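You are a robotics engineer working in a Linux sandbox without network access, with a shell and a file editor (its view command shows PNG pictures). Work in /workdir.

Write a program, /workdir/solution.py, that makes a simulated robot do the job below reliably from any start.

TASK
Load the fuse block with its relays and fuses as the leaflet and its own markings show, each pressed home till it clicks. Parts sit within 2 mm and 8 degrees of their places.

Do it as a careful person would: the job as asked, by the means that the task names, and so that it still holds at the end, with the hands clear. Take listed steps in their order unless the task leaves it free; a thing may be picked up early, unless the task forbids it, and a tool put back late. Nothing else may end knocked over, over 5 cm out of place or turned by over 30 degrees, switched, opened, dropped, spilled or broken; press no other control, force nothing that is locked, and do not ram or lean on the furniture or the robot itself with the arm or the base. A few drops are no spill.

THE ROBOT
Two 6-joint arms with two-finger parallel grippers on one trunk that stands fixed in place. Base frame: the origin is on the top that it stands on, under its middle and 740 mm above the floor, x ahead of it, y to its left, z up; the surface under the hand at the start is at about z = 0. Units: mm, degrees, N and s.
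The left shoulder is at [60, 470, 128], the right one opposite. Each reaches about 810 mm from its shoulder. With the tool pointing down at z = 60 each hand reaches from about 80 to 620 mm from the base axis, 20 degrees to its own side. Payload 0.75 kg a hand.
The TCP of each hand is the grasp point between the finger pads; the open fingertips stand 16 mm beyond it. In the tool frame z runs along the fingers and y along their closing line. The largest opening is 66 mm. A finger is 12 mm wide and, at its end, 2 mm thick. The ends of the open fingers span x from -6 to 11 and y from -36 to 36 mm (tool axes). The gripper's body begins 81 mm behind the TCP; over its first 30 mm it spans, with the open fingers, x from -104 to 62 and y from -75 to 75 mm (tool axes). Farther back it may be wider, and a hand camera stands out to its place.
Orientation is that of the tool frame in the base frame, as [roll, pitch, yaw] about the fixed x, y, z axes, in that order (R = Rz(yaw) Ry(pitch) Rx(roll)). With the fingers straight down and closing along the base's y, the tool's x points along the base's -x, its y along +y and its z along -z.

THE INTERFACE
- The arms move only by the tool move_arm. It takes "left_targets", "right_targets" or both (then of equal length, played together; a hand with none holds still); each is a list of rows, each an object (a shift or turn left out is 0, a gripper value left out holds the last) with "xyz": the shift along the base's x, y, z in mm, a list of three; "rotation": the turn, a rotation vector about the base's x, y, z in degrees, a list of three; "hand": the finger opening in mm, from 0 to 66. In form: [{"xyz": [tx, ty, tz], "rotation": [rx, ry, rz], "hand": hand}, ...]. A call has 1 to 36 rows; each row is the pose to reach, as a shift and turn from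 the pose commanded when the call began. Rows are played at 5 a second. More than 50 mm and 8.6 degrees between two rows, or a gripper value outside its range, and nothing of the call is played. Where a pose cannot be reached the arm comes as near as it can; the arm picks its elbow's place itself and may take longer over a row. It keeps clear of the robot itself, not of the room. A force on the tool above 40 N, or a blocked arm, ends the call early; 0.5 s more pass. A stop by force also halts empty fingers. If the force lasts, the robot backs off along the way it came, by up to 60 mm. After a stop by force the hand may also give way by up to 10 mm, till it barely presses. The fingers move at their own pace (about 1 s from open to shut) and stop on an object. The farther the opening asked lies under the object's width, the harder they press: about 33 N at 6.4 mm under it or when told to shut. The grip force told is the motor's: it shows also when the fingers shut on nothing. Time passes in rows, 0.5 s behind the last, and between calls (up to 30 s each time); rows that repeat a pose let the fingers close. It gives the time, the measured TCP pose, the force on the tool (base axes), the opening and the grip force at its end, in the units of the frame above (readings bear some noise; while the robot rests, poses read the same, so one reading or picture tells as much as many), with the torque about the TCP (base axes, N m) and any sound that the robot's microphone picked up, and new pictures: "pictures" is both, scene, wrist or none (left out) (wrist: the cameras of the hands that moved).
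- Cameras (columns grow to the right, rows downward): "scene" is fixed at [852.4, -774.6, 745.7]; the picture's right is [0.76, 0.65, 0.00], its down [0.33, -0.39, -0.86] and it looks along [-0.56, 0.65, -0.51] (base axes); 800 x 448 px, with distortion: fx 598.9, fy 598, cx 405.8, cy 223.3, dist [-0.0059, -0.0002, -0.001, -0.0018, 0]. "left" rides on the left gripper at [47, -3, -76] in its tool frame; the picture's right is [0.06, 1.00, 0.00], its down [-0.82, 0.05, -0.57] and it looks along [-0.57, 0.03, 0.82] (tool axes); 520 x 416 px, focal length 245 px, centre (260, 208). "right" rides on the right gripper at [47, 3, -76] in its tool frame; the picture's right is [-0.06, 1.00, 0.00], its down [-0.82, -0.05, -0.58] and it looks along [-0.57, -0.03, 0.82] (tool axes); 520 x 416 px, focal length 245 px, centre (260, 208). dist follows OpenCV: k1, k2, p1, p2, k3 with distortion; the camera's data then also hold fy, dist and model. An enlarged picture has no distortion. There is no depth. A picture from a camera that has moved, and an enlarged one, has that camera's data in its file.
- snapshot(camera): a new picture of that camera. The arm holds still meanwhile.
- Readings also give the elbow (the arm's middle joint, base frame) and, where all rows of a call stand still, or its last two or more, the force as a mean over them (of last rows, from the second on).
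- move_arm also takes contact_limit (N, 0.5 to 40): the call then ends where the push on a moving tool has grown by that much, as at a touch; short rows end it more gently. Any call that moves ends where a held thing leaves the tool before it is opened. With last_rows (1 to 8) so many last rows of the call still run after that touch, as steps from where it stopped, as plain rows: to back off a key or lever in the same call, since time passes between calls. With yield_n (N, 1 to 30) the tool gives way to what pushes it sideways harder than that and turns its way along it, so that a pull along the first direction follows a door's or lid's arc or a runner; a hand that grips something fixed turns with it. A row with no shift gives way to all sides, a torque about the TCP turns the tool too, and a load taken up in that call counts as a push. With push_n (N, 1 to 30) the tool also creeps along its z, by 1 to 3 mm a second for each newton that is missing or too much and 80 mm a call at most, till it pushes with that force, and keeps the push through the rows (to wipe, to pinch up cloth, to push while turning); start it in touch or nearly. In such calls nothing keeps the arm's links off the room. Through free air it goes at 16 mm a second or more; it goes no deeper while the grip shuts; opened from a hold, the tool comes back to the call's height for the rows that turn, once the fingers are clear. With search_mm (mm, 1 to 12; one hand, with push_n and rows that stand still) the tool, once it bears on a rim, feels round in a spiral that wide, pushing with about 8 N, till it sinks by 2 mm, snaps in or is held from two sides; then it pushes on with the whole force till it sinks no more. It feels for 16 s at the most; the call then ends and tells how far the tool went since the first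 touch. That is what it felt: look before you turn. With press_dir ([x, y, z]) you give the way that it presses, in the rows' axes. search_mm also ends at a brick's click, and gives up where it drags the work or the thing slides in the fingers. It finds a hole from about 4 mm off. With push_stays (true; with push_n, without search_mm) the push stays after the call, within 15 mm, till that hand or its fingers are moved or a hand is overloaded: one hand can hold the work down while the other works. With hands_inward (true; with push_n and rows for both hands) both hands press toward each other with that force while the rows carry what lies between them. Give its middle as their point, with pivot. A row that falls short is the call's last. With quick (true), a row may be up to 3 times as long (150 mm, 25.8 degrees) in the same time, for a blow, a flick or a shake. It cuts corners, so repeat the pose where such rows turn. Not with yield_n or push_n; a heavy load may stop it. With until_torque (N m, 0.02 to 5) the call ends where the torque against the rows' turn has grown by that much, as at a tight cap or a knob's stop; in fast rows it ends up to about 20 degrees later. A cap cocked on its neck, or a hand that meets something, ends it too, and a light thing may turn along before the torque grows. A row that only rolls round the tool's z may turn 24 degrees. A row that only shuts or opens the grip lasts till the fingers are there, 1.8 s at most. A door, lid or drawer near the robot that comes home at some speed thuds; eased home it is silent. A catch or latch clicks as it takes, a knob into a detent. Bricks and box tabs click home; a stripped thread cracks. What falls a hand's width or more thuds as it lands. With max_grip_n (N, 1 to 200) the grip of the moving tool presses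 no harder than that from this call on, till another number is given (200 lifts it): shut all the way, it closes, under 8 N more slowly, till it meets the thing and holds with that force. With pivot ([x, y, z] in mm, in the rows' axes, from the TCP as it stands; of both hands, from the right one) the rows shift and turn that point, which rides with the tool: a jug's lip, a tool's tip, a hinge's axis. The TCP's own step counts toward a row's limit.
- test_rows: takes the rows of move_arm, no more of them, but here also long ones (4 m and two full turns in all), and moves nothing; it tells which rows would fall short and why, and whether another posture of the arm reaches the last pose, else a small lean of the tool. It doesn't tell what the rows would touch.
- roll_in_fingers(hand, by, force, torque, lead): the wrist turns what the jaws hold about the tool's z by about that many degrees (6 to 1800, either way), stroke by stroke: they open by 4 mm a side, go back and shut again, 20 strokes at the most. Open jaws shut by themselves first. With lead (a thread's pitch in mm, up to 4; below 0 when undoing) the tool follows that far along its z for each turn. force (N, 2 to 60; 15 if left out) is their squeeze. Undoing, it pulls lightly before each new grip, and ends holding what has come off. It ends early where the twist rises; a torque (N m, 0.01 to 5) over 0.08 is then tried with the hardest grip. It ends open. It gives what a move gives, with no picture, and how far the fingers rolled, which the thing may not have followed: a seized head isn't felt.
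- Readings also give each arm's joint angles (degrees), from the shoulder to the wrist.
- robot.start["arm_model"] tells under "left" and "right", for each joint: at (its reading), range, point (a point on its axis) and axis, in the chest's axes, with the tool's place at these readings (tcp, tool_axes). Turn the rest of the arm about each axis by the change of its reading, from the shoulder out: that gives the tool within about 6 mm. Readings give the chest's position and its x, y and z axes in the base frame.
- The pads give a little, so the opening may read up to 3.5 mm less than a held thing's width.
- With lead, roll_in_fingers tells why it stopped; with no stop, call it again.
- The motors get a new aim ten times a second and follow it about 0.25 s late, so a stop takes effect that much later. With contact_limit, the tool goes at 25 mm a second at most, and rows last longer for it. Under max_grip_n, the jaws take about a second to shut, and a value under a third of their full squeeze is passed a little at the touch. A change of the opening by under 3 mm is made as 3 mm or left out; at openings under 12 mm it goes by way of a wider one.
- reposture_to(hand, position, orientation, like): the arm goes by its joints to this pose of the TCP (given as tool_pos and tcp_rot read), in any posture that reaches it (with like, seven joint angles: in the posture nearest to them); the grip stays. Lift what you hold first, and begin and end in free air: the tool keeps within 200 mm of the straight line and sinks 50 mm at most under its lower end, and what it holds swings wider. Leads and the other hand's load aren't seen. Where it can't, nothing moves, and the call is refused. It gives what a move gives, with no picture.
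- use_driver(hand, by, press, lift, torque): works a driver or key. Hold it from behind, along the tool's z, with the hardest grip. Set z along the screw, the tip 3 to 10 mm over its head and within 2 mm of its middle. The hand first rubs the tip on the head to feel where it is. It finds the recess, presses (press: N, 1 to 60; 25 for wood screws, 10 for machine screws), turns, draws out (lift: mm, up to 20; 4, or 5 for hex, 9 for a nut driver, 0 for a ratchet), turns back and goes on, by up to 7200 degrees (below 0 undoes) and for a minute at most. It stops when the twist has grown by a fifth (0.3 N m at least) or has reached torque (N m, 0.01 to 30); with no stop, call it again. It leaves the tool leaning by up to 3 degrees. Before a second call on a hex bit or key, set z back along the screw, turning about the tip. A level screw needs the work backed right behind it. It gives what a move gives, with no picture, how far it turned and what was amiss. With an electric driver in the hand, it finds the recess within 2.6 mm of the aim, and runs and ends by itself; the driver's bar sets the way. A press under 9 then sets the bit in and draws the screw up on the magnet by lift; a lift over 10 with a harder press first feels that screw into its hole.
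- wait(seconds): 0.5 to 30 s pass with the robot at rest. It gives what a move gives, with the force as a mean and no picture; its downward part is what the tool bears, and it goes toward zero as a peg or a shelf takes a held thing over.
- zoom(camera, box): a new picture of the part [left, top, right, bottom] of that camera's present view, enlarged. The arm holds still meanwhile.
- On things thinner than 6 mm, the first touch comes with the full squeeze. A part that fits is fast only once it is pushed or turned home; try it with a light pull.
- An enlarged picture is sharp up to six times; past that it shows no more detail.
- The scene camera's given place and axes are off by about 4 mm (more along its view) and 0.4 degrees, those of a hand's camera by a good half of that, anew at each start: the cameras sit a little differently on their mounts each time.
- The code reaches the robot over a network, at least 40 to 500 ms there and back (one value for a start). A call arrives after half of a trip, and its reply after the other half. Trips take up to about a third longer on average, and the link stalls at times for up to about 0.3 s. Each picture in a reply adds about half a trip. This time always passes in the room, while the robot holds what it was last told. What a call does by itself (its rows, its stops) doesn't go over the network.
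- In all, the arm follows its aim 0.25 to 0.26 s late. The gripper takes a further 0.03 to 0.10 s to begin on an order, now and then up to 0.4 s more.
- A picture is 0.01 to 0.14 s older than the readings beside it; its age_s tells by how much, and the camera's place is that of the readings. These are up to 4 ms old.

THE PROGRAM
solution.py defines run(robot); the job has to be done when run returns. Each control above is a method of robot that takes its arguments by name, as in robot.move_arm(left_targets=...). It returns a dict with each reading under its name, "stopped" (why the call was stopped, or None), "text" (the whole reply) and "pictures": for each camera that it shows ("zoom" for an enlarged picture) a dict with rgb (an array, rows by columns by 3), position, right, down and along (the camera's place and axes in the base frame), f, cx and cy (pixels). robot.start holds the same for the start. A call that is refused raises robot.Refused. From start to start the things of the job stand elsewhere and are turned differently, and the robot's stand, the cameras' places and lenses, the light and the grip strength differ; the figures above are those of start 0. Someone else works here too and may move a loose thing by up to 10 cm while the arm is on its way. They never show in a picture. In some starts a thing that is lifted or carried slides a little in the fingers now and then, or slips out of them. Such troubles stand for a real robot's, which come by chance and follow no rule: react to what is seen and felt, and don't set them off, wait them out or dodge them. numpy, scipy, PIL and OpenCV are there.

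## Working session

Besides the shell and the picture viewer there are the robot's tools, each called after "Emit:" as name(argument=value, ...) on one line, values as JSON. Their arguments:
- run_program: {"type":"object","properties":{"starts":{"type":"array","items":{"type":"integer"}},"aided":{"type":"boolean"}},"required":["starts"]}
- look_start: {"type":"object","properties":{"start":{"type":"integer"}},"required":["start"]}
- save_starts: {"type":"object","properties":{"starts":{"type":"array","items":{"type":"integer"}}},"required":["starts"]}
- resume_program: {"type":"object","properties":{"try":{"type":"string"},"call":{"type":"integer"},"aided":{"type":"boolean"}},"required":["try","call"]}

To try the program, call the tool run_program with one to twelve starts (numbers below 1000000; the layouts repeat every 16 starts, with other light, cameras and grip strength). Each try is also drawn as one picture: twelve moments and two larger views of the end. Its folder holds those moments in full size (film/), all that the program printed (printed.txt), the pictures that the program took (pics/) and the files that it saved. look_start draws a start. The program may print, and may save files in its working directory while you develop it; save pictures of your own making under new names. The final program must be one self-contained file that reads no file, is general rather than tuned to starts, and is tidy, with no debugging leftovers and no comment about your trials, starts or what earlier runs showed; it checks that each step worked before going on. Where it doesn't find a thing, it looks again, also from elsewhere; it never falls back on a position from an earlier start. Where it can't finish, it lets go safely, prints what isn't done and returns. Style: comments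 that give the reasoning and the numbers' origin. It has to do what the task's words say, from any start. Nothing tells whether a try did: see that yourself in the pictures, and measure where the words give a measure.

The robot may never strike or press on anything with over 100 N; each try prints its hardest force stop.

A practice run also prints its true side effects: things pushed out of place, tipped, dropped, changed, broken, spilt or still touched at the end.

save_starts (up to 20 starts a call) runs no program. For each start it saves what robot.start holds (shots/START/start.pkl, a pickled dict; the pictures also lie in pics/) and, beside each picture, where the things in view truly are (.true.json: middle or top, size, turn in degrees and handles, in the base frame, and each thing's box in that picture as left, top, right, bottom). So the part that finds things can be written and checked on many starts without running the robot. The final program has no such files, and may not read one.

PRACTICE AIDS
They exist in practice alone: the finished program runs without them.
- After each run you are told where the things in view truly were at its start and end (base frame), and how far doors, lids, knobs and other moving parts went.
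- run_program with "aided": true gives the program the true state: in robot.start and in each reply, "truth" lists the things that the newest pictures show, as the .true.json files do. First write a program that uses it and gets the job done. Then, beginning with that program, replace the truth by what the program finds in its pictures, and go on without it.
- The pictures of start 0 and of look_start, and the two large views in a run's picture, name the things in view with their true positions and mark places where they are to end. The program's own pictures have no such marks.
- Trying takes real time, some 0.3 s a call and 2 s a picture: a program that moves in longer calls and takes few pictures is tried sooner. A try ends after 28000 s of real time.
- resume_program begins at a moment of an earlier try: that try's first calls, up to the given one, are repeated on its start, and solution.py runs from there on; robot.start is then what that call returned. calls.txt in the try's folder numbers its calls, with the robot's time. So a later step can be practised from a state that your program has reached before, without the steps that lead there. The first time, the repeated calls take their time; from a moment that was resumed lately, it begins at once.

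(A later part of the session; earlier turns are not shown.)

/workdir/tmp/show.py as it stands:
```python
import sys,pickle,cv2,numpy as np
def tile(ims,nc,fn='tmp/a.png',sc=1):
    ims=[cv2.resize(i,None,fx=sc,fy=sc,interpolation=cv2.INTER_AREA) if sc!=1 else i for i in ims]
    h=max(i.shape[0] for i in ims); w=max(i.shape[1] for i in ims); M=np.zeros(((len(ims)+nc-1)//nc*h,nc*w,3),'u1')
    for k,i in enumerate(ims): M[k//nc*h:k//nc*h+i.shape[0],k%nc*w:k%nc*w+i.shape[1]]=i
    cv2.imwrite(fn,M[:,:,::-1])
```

Emit:
run_program(starts=[4], aided=true)

```text
start 4: the program ran to its end; ended at 392 s after 278 calls; force stops 0; side effects: none; picture: runs/008_start4/film.png
truly, at the start (base frame, mm): black cube relay middle [205.0, 229.0, 22.0], turned -83.0 degrees; grey cube relay middle [255.0, 234.0, 22.0], turned -83.0 degrees; blue cube relay middle [211.0, 175.0, 22.0], turned -83.0 degrees; brown cube relay middle [261.0, 181.0, 22.0], turned -83.0 degrees; white micro relay middle [162.0, 169.0, 22.0], turned -83.0 degrees; green micro relay middle [106.0, 217.0, 22.0], turned -83.0 degrees; black micro relay middle [155.0, 223.0, 22.0], turned -83.0 degrees; red maxi fuse middle [277.0, -267.0, 20.0], turned -83.0 degrees; orange maxi fuse middle [317.0, -262.0, 20.0], turned -83.0 degrees; yellow maxi fuse middle [283.0, -320.0, 20.0], turned -83.0 degrees; blue maxi fuse middle [323.0, -316.0, 20.0], turned -83.0 degrees; pink cartridge fuse middle [197.0, -276.0, 24.0], turned -83.0 degrees; green cartridge fuse middle [237.0, -271.0, 24.0], turned -83.0 degrees; blue cartridge fuse middle [158.0, -280.0, 24.0], turned -83.0 degrees; red cartridge fuse middle [243.0, -325.0, 24.0], turned -83.0 degrees; yellow cartridge fuse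 middle [164.0, -334.0, 24.0], turned -83.0 degrees
truly, at the end (base frame, mm): black cube relay middle [255.0, 48.0, 56.0], turned -84.0 degrees; grey cube relay middle [255.0, 234.0, 22.0], turned -83.0 degrees; blue cube relay middle [269.0, -75.0, 59.0], turned -83.0 degrees; brown cube relay middle [261.0, 181.0, 22.0], turned -83.0 degrees; white micro relay middle [204.0, 46.0, 55.0], turned -83.0 degrees; green micro relay middle [106.0, 217.0, 22.0], turned -83.0 degrees; black micro relay middle [215.0, -49.0, 55.0], turned -84.0 degrees; red maxi fuse middle [220.0, -99.0, 53.0], turned -83.0 degrees; orange maxi fuse middle [317.0, -262.0, 20.0], turned -83.0 degrees; yellow maxi fuse middle [178.0, -152.0, 53.0], turned -83.0 degrees; blue maxi fuse middle [323.0, -316.0, 20.0], turned -83.0 degrees; pink cartridge fuse middle [197.0, -276.0, 24.0], turned -83.0 degrees; green cartridge fuse middle [158.0, 25.0, 51.0], turned -83.0 degrees; blue cartridge fuse middle [158.0, -280.0, 24.0], turned -83.0 degrees; red cartridge fuse middle [243.0, -325.0, 24.0], turned -83.0 degrees; yellow cartridge fuse middle [166.0, -47.0, 48.0], turned -84.0 degrees
hand): it sank and bears again, or is held from two sides; the commanded pose is now the measured one']
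  F [-2.11  0.06  7.3 ] 7.8
pushed 3 0.03 corr [-0.31 -1.88 -1.08]
  pushed [  0.14  -1.37 -11.8 ] [2.41 1.   0.16]
 None ["right joints allow a turn about the tool's z of: [200.0, -140.0]"]
 None ["right joints allow a turn about the tool's z of: [200.0, -140.0]"]
 None ["right joints allow a turn about the tool's z of: [200.0, -140.0]"]
after 7 0.04 corr [ 0.54 -0.2   1.24]
== yellow maxi 0
 None ["right joints allow a turn about the tool's z of: [230.0, -110.0]"]
tray 5 0.03 corr [-1.12  0.28 -0.31]
 None ["right joints allow a turn about the tool's z of: [230.0, -110.0]"]
tray 2 0.0 corr [-0.39 -0.28  0.1 ]
 None ["right joints allow a turn about the tool's z of: [230.0, -110.0]"]
miss [-0.85 -0.35 -0.91] [-0.01 -0.28  0.22]
no tray
 None ["right joints allow a turn about the tool's z of: [230.0, -110.0]"]
gap 7.8 27.0 [-0.04  0.51  2.4 ]
no tray
 None ["right joints allow a turn about the tool's z of: [230.0, -110.0]"]
gap 7.8
 None ["right joints allow a turn about the tool's z of: [200.0, -140.0]"]
block 4 0.02 corr [1.52 0.41 0.35]
 None ["right joints allow a turn about the tool's z of: [200.0, -150.0]"]
block 5 0.01 corr [-0.07  0.11  0.01]
  hover [0.69 0.07 4.01] [ 0.09 -0.11 -0.16]
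 None ["right joints allow a turn about the tool's z of: [200.0, -150.0]"]
block 4 0.02 corr [-0.43 -0.04  0.01]
  hover [-0.56 -0.62  4.1 ] [-0.13 -0.38  0.2 ]
 None ["right joints allow a turn about the tool's z of: [200.0, -150.0]"]
block 5 0.02 corr [0.47 0.09 0.28]
  hover [-0.    1.31  2.19] [-0.29  0.38  0.08]
push stopped in row 1 (right hand): it sank and bears again, or is held from two sides; the commanded pose is now the measured one ["right joints allow a turn about the tool's z of: [200.0, -150.0]", 'the right tool went since the first touch: [-3.2, -1.1, -11.3]', 'heard: snap', 'stopped in row 1 (right hand): it sank and bears again, or is held from two sides; the commanded pose is now the measured one']
  F [-1.12 -0.06  2.5 ] 7.8
pushed 3 0.0 corr [ 0.24 -0.21  0.89]
  pushed [ 0.41 -1.86 -9.78] [-0.24  0.87  0.13]
 None ["right joints allow a turn about the tool's z of: [200.0, -150.0]"]
 None ["right joints allow a turn about the tool's z of: [200.0, -150.0]"]
 None ["right joints allow a turn about the tool's z of: [200.0, -150.0]"]
after 7 0.05 corr [-0.12 -0.13 -1.15]
 None ["right joints allow a turn about the tool's z of: [250.0, -100.0]"]
```

```bash
cd /workdir && grep -v "joints allow a turn about the tool's z of: \[[-0-9., ]*\]\"\]$" runs/008_start4/printed.txt | sed "s/\"[a-z]* joints allow[^\"]*\", //; s/'stopped in row.*//; s/; the commanded pose is now the measured one//" | cut -c1-220 | head -150
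```

```text
block 11 0.06 corr [ 6.01 -4.25 -0.66]
block 11 0.05 corr [ 0.34 -0.28 -0.26]
== blue cube 15
tray 3 0.01 corr [ 2.44 -2.65  2.04]
no tray
miss [ 1.23 -0.86  0.3 ] [ 0.09 -0.04 -0.05]
no tray
gap 26.9 27.5 [0.47 0.55 3.  ]
no tray
gap 26.9
block 2 0.0 corr [-1.    1.99 -0.72]
block 2 0.0 corr [ 0.15 -0.12 -0.24]
  hover [ 1.26 -0.91 -0.88] [ 0.09  0.4  -0.03]
block 2 0.0 corr [-0.67 -0.49 -0.66]
  hover [-0.1  -0.27  1.27] [-0.19  0.32  0.08]
block 2 0.0 corr [0.55 0.79 0.67]
  hover [ 0.67 -0.13  0.75] [0.02 0.24 0.01]
push stopped in row 1 (left hand): it sank and bears again, or is held from two sides ['the left tool went since the first touch: [-0.2, -0.7, -2.5]', 
  F [-0.63  0.58 -1.5 ] 26.9
pushed 2 0.0 corr [0.11 0.04 0.21]
  pushed [ 1.65 -1.05 -7.03] [ 0.64 -1.8   0.49]
after 4 0.03 corr [-0.17  0.14  0.38]
== black cube 0
tray 4 0.02 corr [ 0.42 -1.95  1.11]
tray 2 0.0 corr [ 0.44 -1.59 -0.07]
miss [-0.7   0.64 -0.46] [ 0.13 -0.26  0.01]
no tray
gap 26.9 26.5 [-0.02 -0.2   4.7 ]
no tray
gap 26.9
no block
block 3 0.04 corr [ 0.58 -0.15  0.78]
  hover [ 1.25 -1.69  0.94] [-0.36  0.71 -0.43]
block 2 0.0 corr [ 0.49 -0.02 -1.05]
  hover [ 0.99 -0.12  2.46] [-0.    0.38  0.16]
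block 3 0.02 corr [-0.86 -0.09  0.3 ]
  hover [-0.48 -0.76  3.31] [-0.1  -0.51 -0.07]
push stopped in row 1 (left hand): it sank and bears again, or is held from two sides ['the left tool went since the first touch: [-0.5, -0.4, -8.9]', 
  F [ 0.91 -0.01  5.8 ] 26.9
pushed 2 0.0 corr [ 0.18  0.27 -0.19]
  pushed [ 0.32 -2.   -7.75] [ 0.11 -1.41  0.09]
after 3 0.01 corr [-0.78 -0.52 -1.17]
== black micro 0
tray 4 0.02 corr [ 2.01 -0.79  0.75]
tray 4 0.03 corr [ 0.68 -0.76 -0.05]
miss [ 1.62 -0.07 -0.27] [-0.11  0.33 -0.22]
tray 2 0.0 corr [-0.11 -0.42 -0.06]
gap 14.4 27.1 [0.71 0.01 1.4 ]
no tray
gap 14.4
block 5 0.03 corr [ 0.06  0.02 -0.43]
block 5 0.03 corr [-0.25  0.59  0.  ]
  hover [0.69 2.17 0.53] [-0.28  0.8  -0.1 ]
block 6 0.04 corr [ 0.19 -0.07  0.3 ]
  hover [-0.95  0.31  0.09] [-0.02  0.33 -0.09]
block 8 0.04 corr [-0.11 -0.08 -0.31]
  hover [-1.2  -0.95  5.13] [ 0.09 -0.22  0.19]
push stopped in row 1 (left hand): it sank and bears again, or is held from two sides ['the left tool went since the first touch: [-0.4, 0.8, -6.7]', 'heard: snap', 
  F [ 1.4  -0.07  4.9 ] 14.4
pushed 5 0.03 corr [ 0.56 -0.33 -0.1 ]
  pushed [ -1.4   -1.17 -10.3 ] [ 0.75 -2.6  -0.04]
after 10 0.04 corr [-0.04 -0.02  0.19]
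== white micro 0
tray 2 0.0 corr [ 0.7   0.45 -0.16]
tray 2 0.0 corr [ 0.02  0.12 -0.42]
miss [-0.16 -0.29  0.53] [ 0.04 -0.08 -0.11]
no tray
gap 14.4 26.3 [1.53 0.11 2.7 ]
no tray
gap 14.4
block 3 0.0 corr [ 0.82  0.11 -1.02]
block 4 0.01 corr [-0.01 -0.04  1.01]
  hover [-1.66 -1.87  1.74] [-0.24  0.72 -0.05]
block 5 0.02 corr [-0.3   0.34 -1.32]
  hover [3.17 2.2  4.54] [ 0.06 -0.09 -0.  ]
block 6 0.03 corr [ 0.37 -0.66  1.31]
  hover [-1.79 -1.29  7.11] [ 0.2  -0.19  0.12]
push stopped in row 1 (left hand): it sank and bears again, or is held from two sides ['the left tool went since the first touch: [0.2, -1.4, -10.9]', 'heard: snap', 
  F [ 1.85  0.28 -1.1 ] 14.4
pushed 3 0.0 corr [-0.15  0.45 -0.26]
  pushed [ -0.54  -1.1  -10.57] [ 0.37 -1.42  0.04]
after 10 0.05 corr [0.17 0.06 0.51]
block 16 0.06 corr [ 0.8   4.55 -1.11]
block 13 0.06 corr [0.02 0.07 0.12]
== green cart 0
tray 5 0.03 corr [-0.45  0.7  -2.02]
tray 4 0.04 corr [0.4  0.19 0.21]
miss [-0.07  0.35  0.14] [-0.08 -0.33  0.06]
no tray
gap 10.9 27.2 [ 0.51 -0.77  2.5 ]
no tray
gap 10.9
block 7 0.03 corr [ 0.74 -0.43  1.73]
block 7 0.04 corr [ 0.    0.21 -0.03]
  hover [-0.   -1.18 -0.03] [-0.04 -0.33 -0.21]
block 8 0.04 corr [-0.16 -0.09 -0.3 ]
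  hover [0.78 0.73 4.39] [-0.01 -0.13  0.13]
block 7 0.04 corr [-0.08  0.15  0.13]
  hover [-0.01 -0.04  3.8 ] [-0.05 -0.13  0.11]
push stopped in row 1 (right hand): it sank and bears again, or is held from two sides ['the right tool went since the first touch: [-0.2, -0.4, -6.1]', 'heard: snap', 
  F [-0.85 -0.4   0.  ] 10.9
pushed 6 0.03 corr [ 0.34 -0.06  0.17]
  pushed [ 0.4  -1.16 -8.04] [0.12 1.32 0.18]
after 8 0.05 corr [-0.12 -0.06  0.27]
== yellow cart 0
tray 7 0.05 corr [ 1.33  1.42 -2.77]
tray 3 0.0 corr [-0.03  1.13 -0.2 ]
miss [ 0.46 -0.19  0.49] [ 0.1  -0.23  0.19]
tray 2 0.0 corr [ 0.16 -0.36 -0.01]
gap 10.9 27.4 [ 1.25 -0.46  1.9 ]
no tray
gap 10.9
block 5 0.03 corr [1.02 0.34 0.49]
block 5 0.02 corr [ 0.15 -0.07 -0.07]
  hover [-0.3  -1.33 -1.08] [ 0.05 -0.25 -0.13]
block 5 0.03 corr [-0.12 -0.05 -0.15]
  hover [-1.16 -1.26  5.03] [-0.29 -0.28 -0.04]
block 6 0.03 corr [-0.16 -0.19 -0.08]
  hover [-1.19  0.47  4.2 ] [0.12 0.16 0.05]
push stopped in row 1 (right hand): it sank and bears again, or is held from two sides ['the right tool went since the first touch: [-2.6, -2.0, -9.6]', 'heard: snap', 
  F [ 0.79 -0.1   6.4 ] 10.9
pushed 5 0.03 corr [ 0.12 -0.13  0.51]
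  pushed [-0.19 -1.65 -8.84] [ 1.05  1.48 -0.14]
after 11 0.04 corr [ 0.26  0.05 -0.29]
== red maxi 0
tray 4 0.03 corr [-0.79 -0.17 -0.17]
tray 2 0.0 corr [-0.08  0.44  0.88]
miss [ 0.17  1.19 -2.5 ] [-0.13  0.01  0.28]
no tray
gap 7.8 27.2 [-0.11  0.72  3.7 ]
no tray
gap 7.8
block 3 0.02 corr [-0.8  -0.93 -1.  ]
block 5 0.04 corr [1.17 1.61 2.4 ]
  hover [-1.52  0.96  6.87] [-1.82  1.81  0.15]
block 4 0.03 corr [-0.06  0.93 -0.25]
  hover [1.32 0.45 4.4 ] [-0.46 -0.51  0.12]
block 4 0.03 corr [-0.51  0.19  0.07]
  hover [ 0.23 -0.45  3.61] [-0.51 -0.15  0.04]
push stopped in row 1 (right hand): it sank and bears again, or is held from two sides ['the right tool went since the first touch: [-0.1, -0.8, -7.2]', 'heard: snap', 
  F [-2.11  0.06  7.3 ] 7.8
pushed 3 0.03 corr [-0.31 -1.88 -1.08]
  pushed [  0.14  -1.37 -11.8 ] [2.41 1.   0.16]
after 7 0.04 corr [ 0.54 -0.2   1.24]
== yellow maxi 0
tray 5 0.03 corr [-1.12  0.28 -0.31]
tray 2 0.0 corr [-0.39 -0.28  0.1 ]
miss [-0.85 -0.35 -0.91] [-0.01 -0.28  0.22]
no tray
gap 7.8 27.0 [-0.04  0.51  2.4 ]
```

```bash
cd /workdir && cat > tmp/s2.py <<'E'
import sys; sys.path[:0]=['dev','tmp']
from show import *
L=pickle.load(open(sys.argv[1]+'/log.pkl','rb'))
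tags=sys.argv[2].split(',')
ims=[e['p']['rgb'] for e in L if e['kind']=='pic' and e['tag'] in tags]
print(len(ims)); tile(ims,int(sys.argv[3]),sc=float(sys.argv[4]))
E
python tmp/s2.py runs/008_start4 part1,hover 4 .85
```

```text
16
```

View /workdir/tmp/a.png

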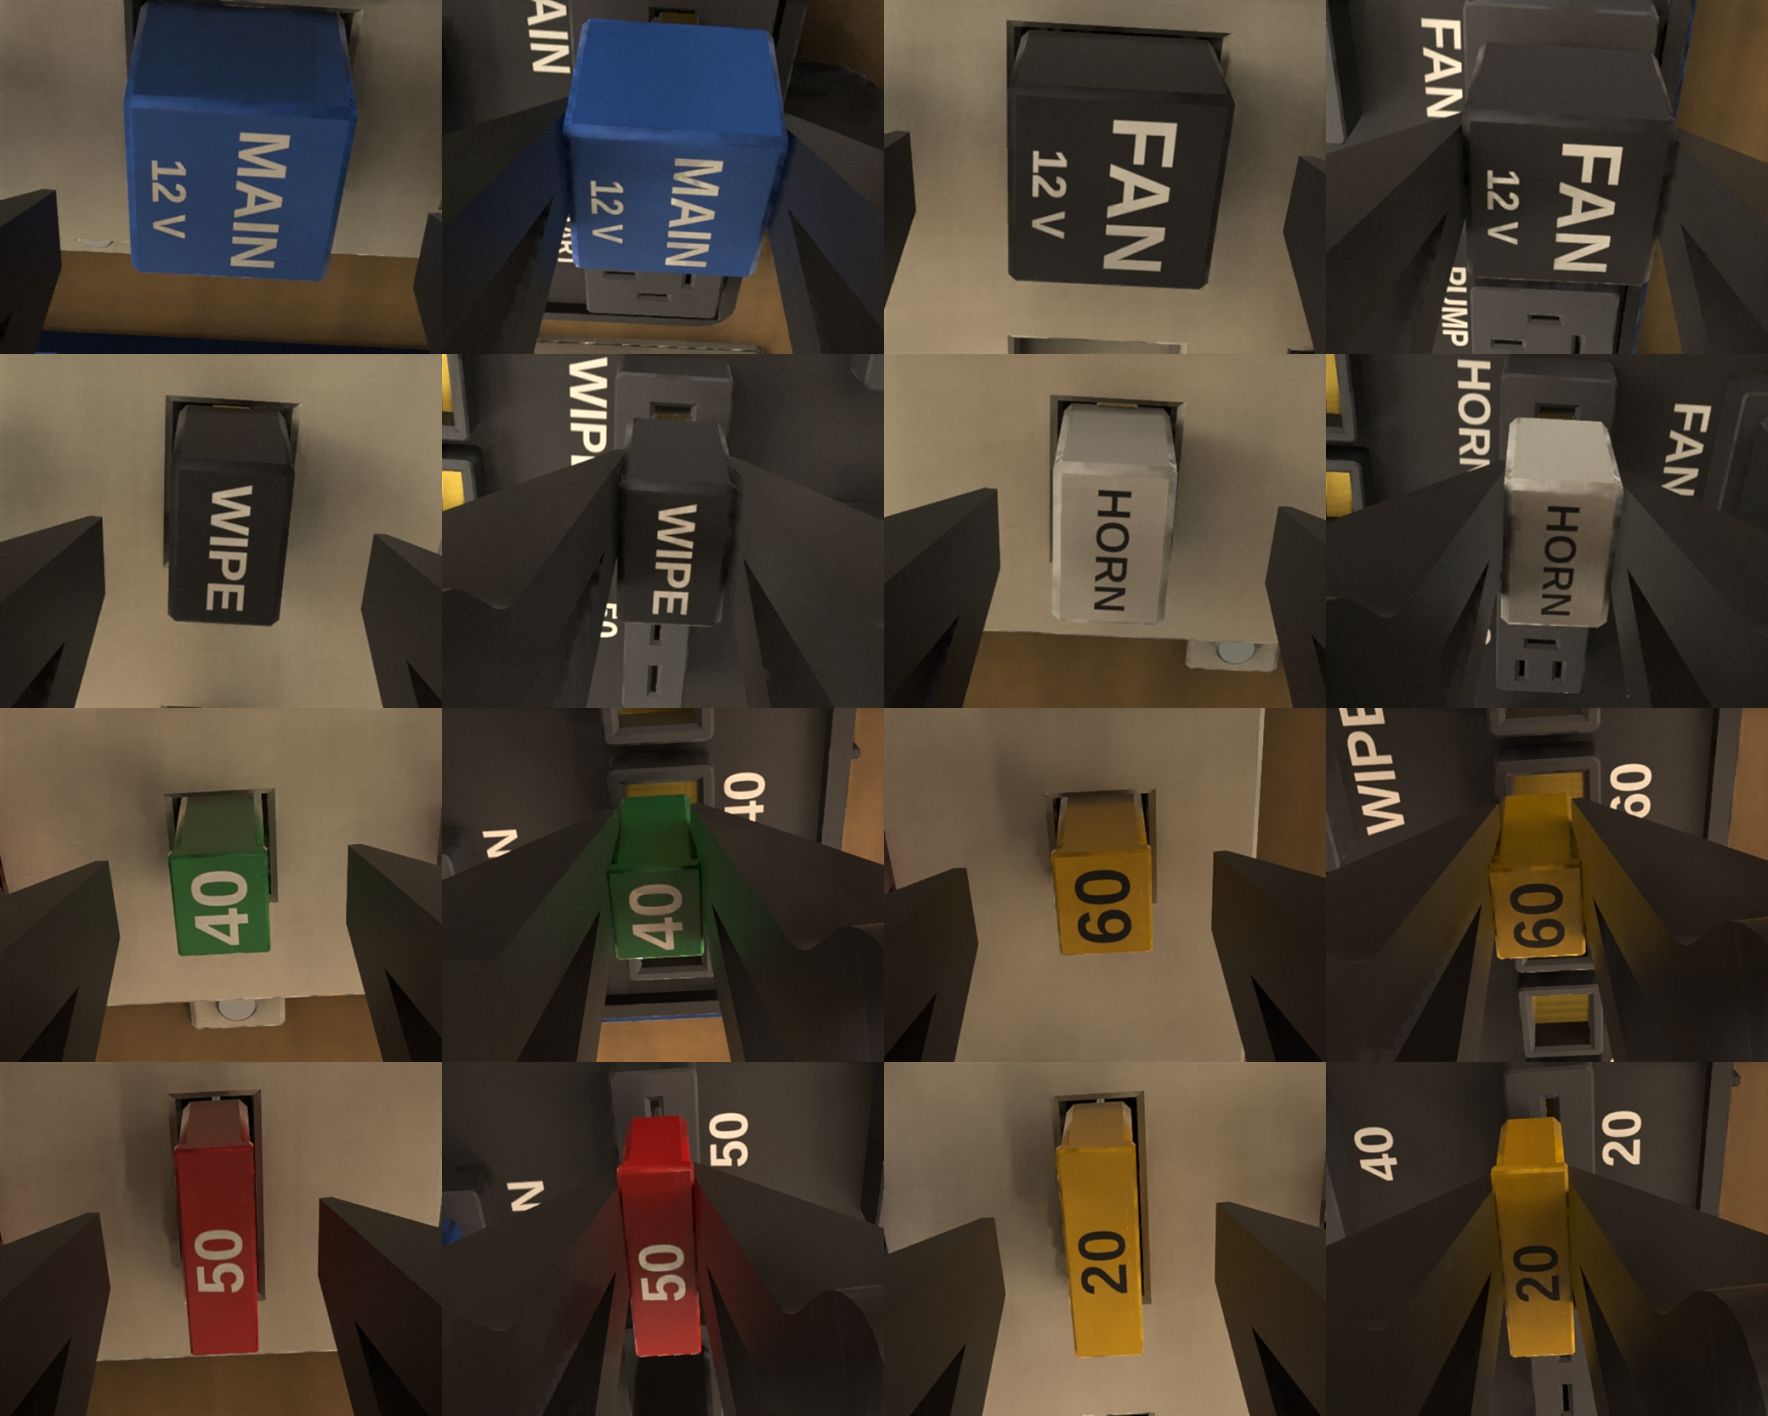

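```bash
cd /workdir && cat > tmp/s3.py <<'E'
import sys; sys.path[:0]=['dev','tmp']
from show import *
L=pickle.load(open(sys.argv[1]+'/log.pkl','rb'))
ims=[e['p']['rgb'][40:400,180:620] for e in L if e['kind']=='scene']
print(len(ims)); tile(ims,4,sc=1)
E
python tmp/s3.py runs/008_start4; cp tmp/a.png tmp/b.png; python tmp/s2.py runs/008_start4 in,seated 4 .8
```

```text
16
16
```

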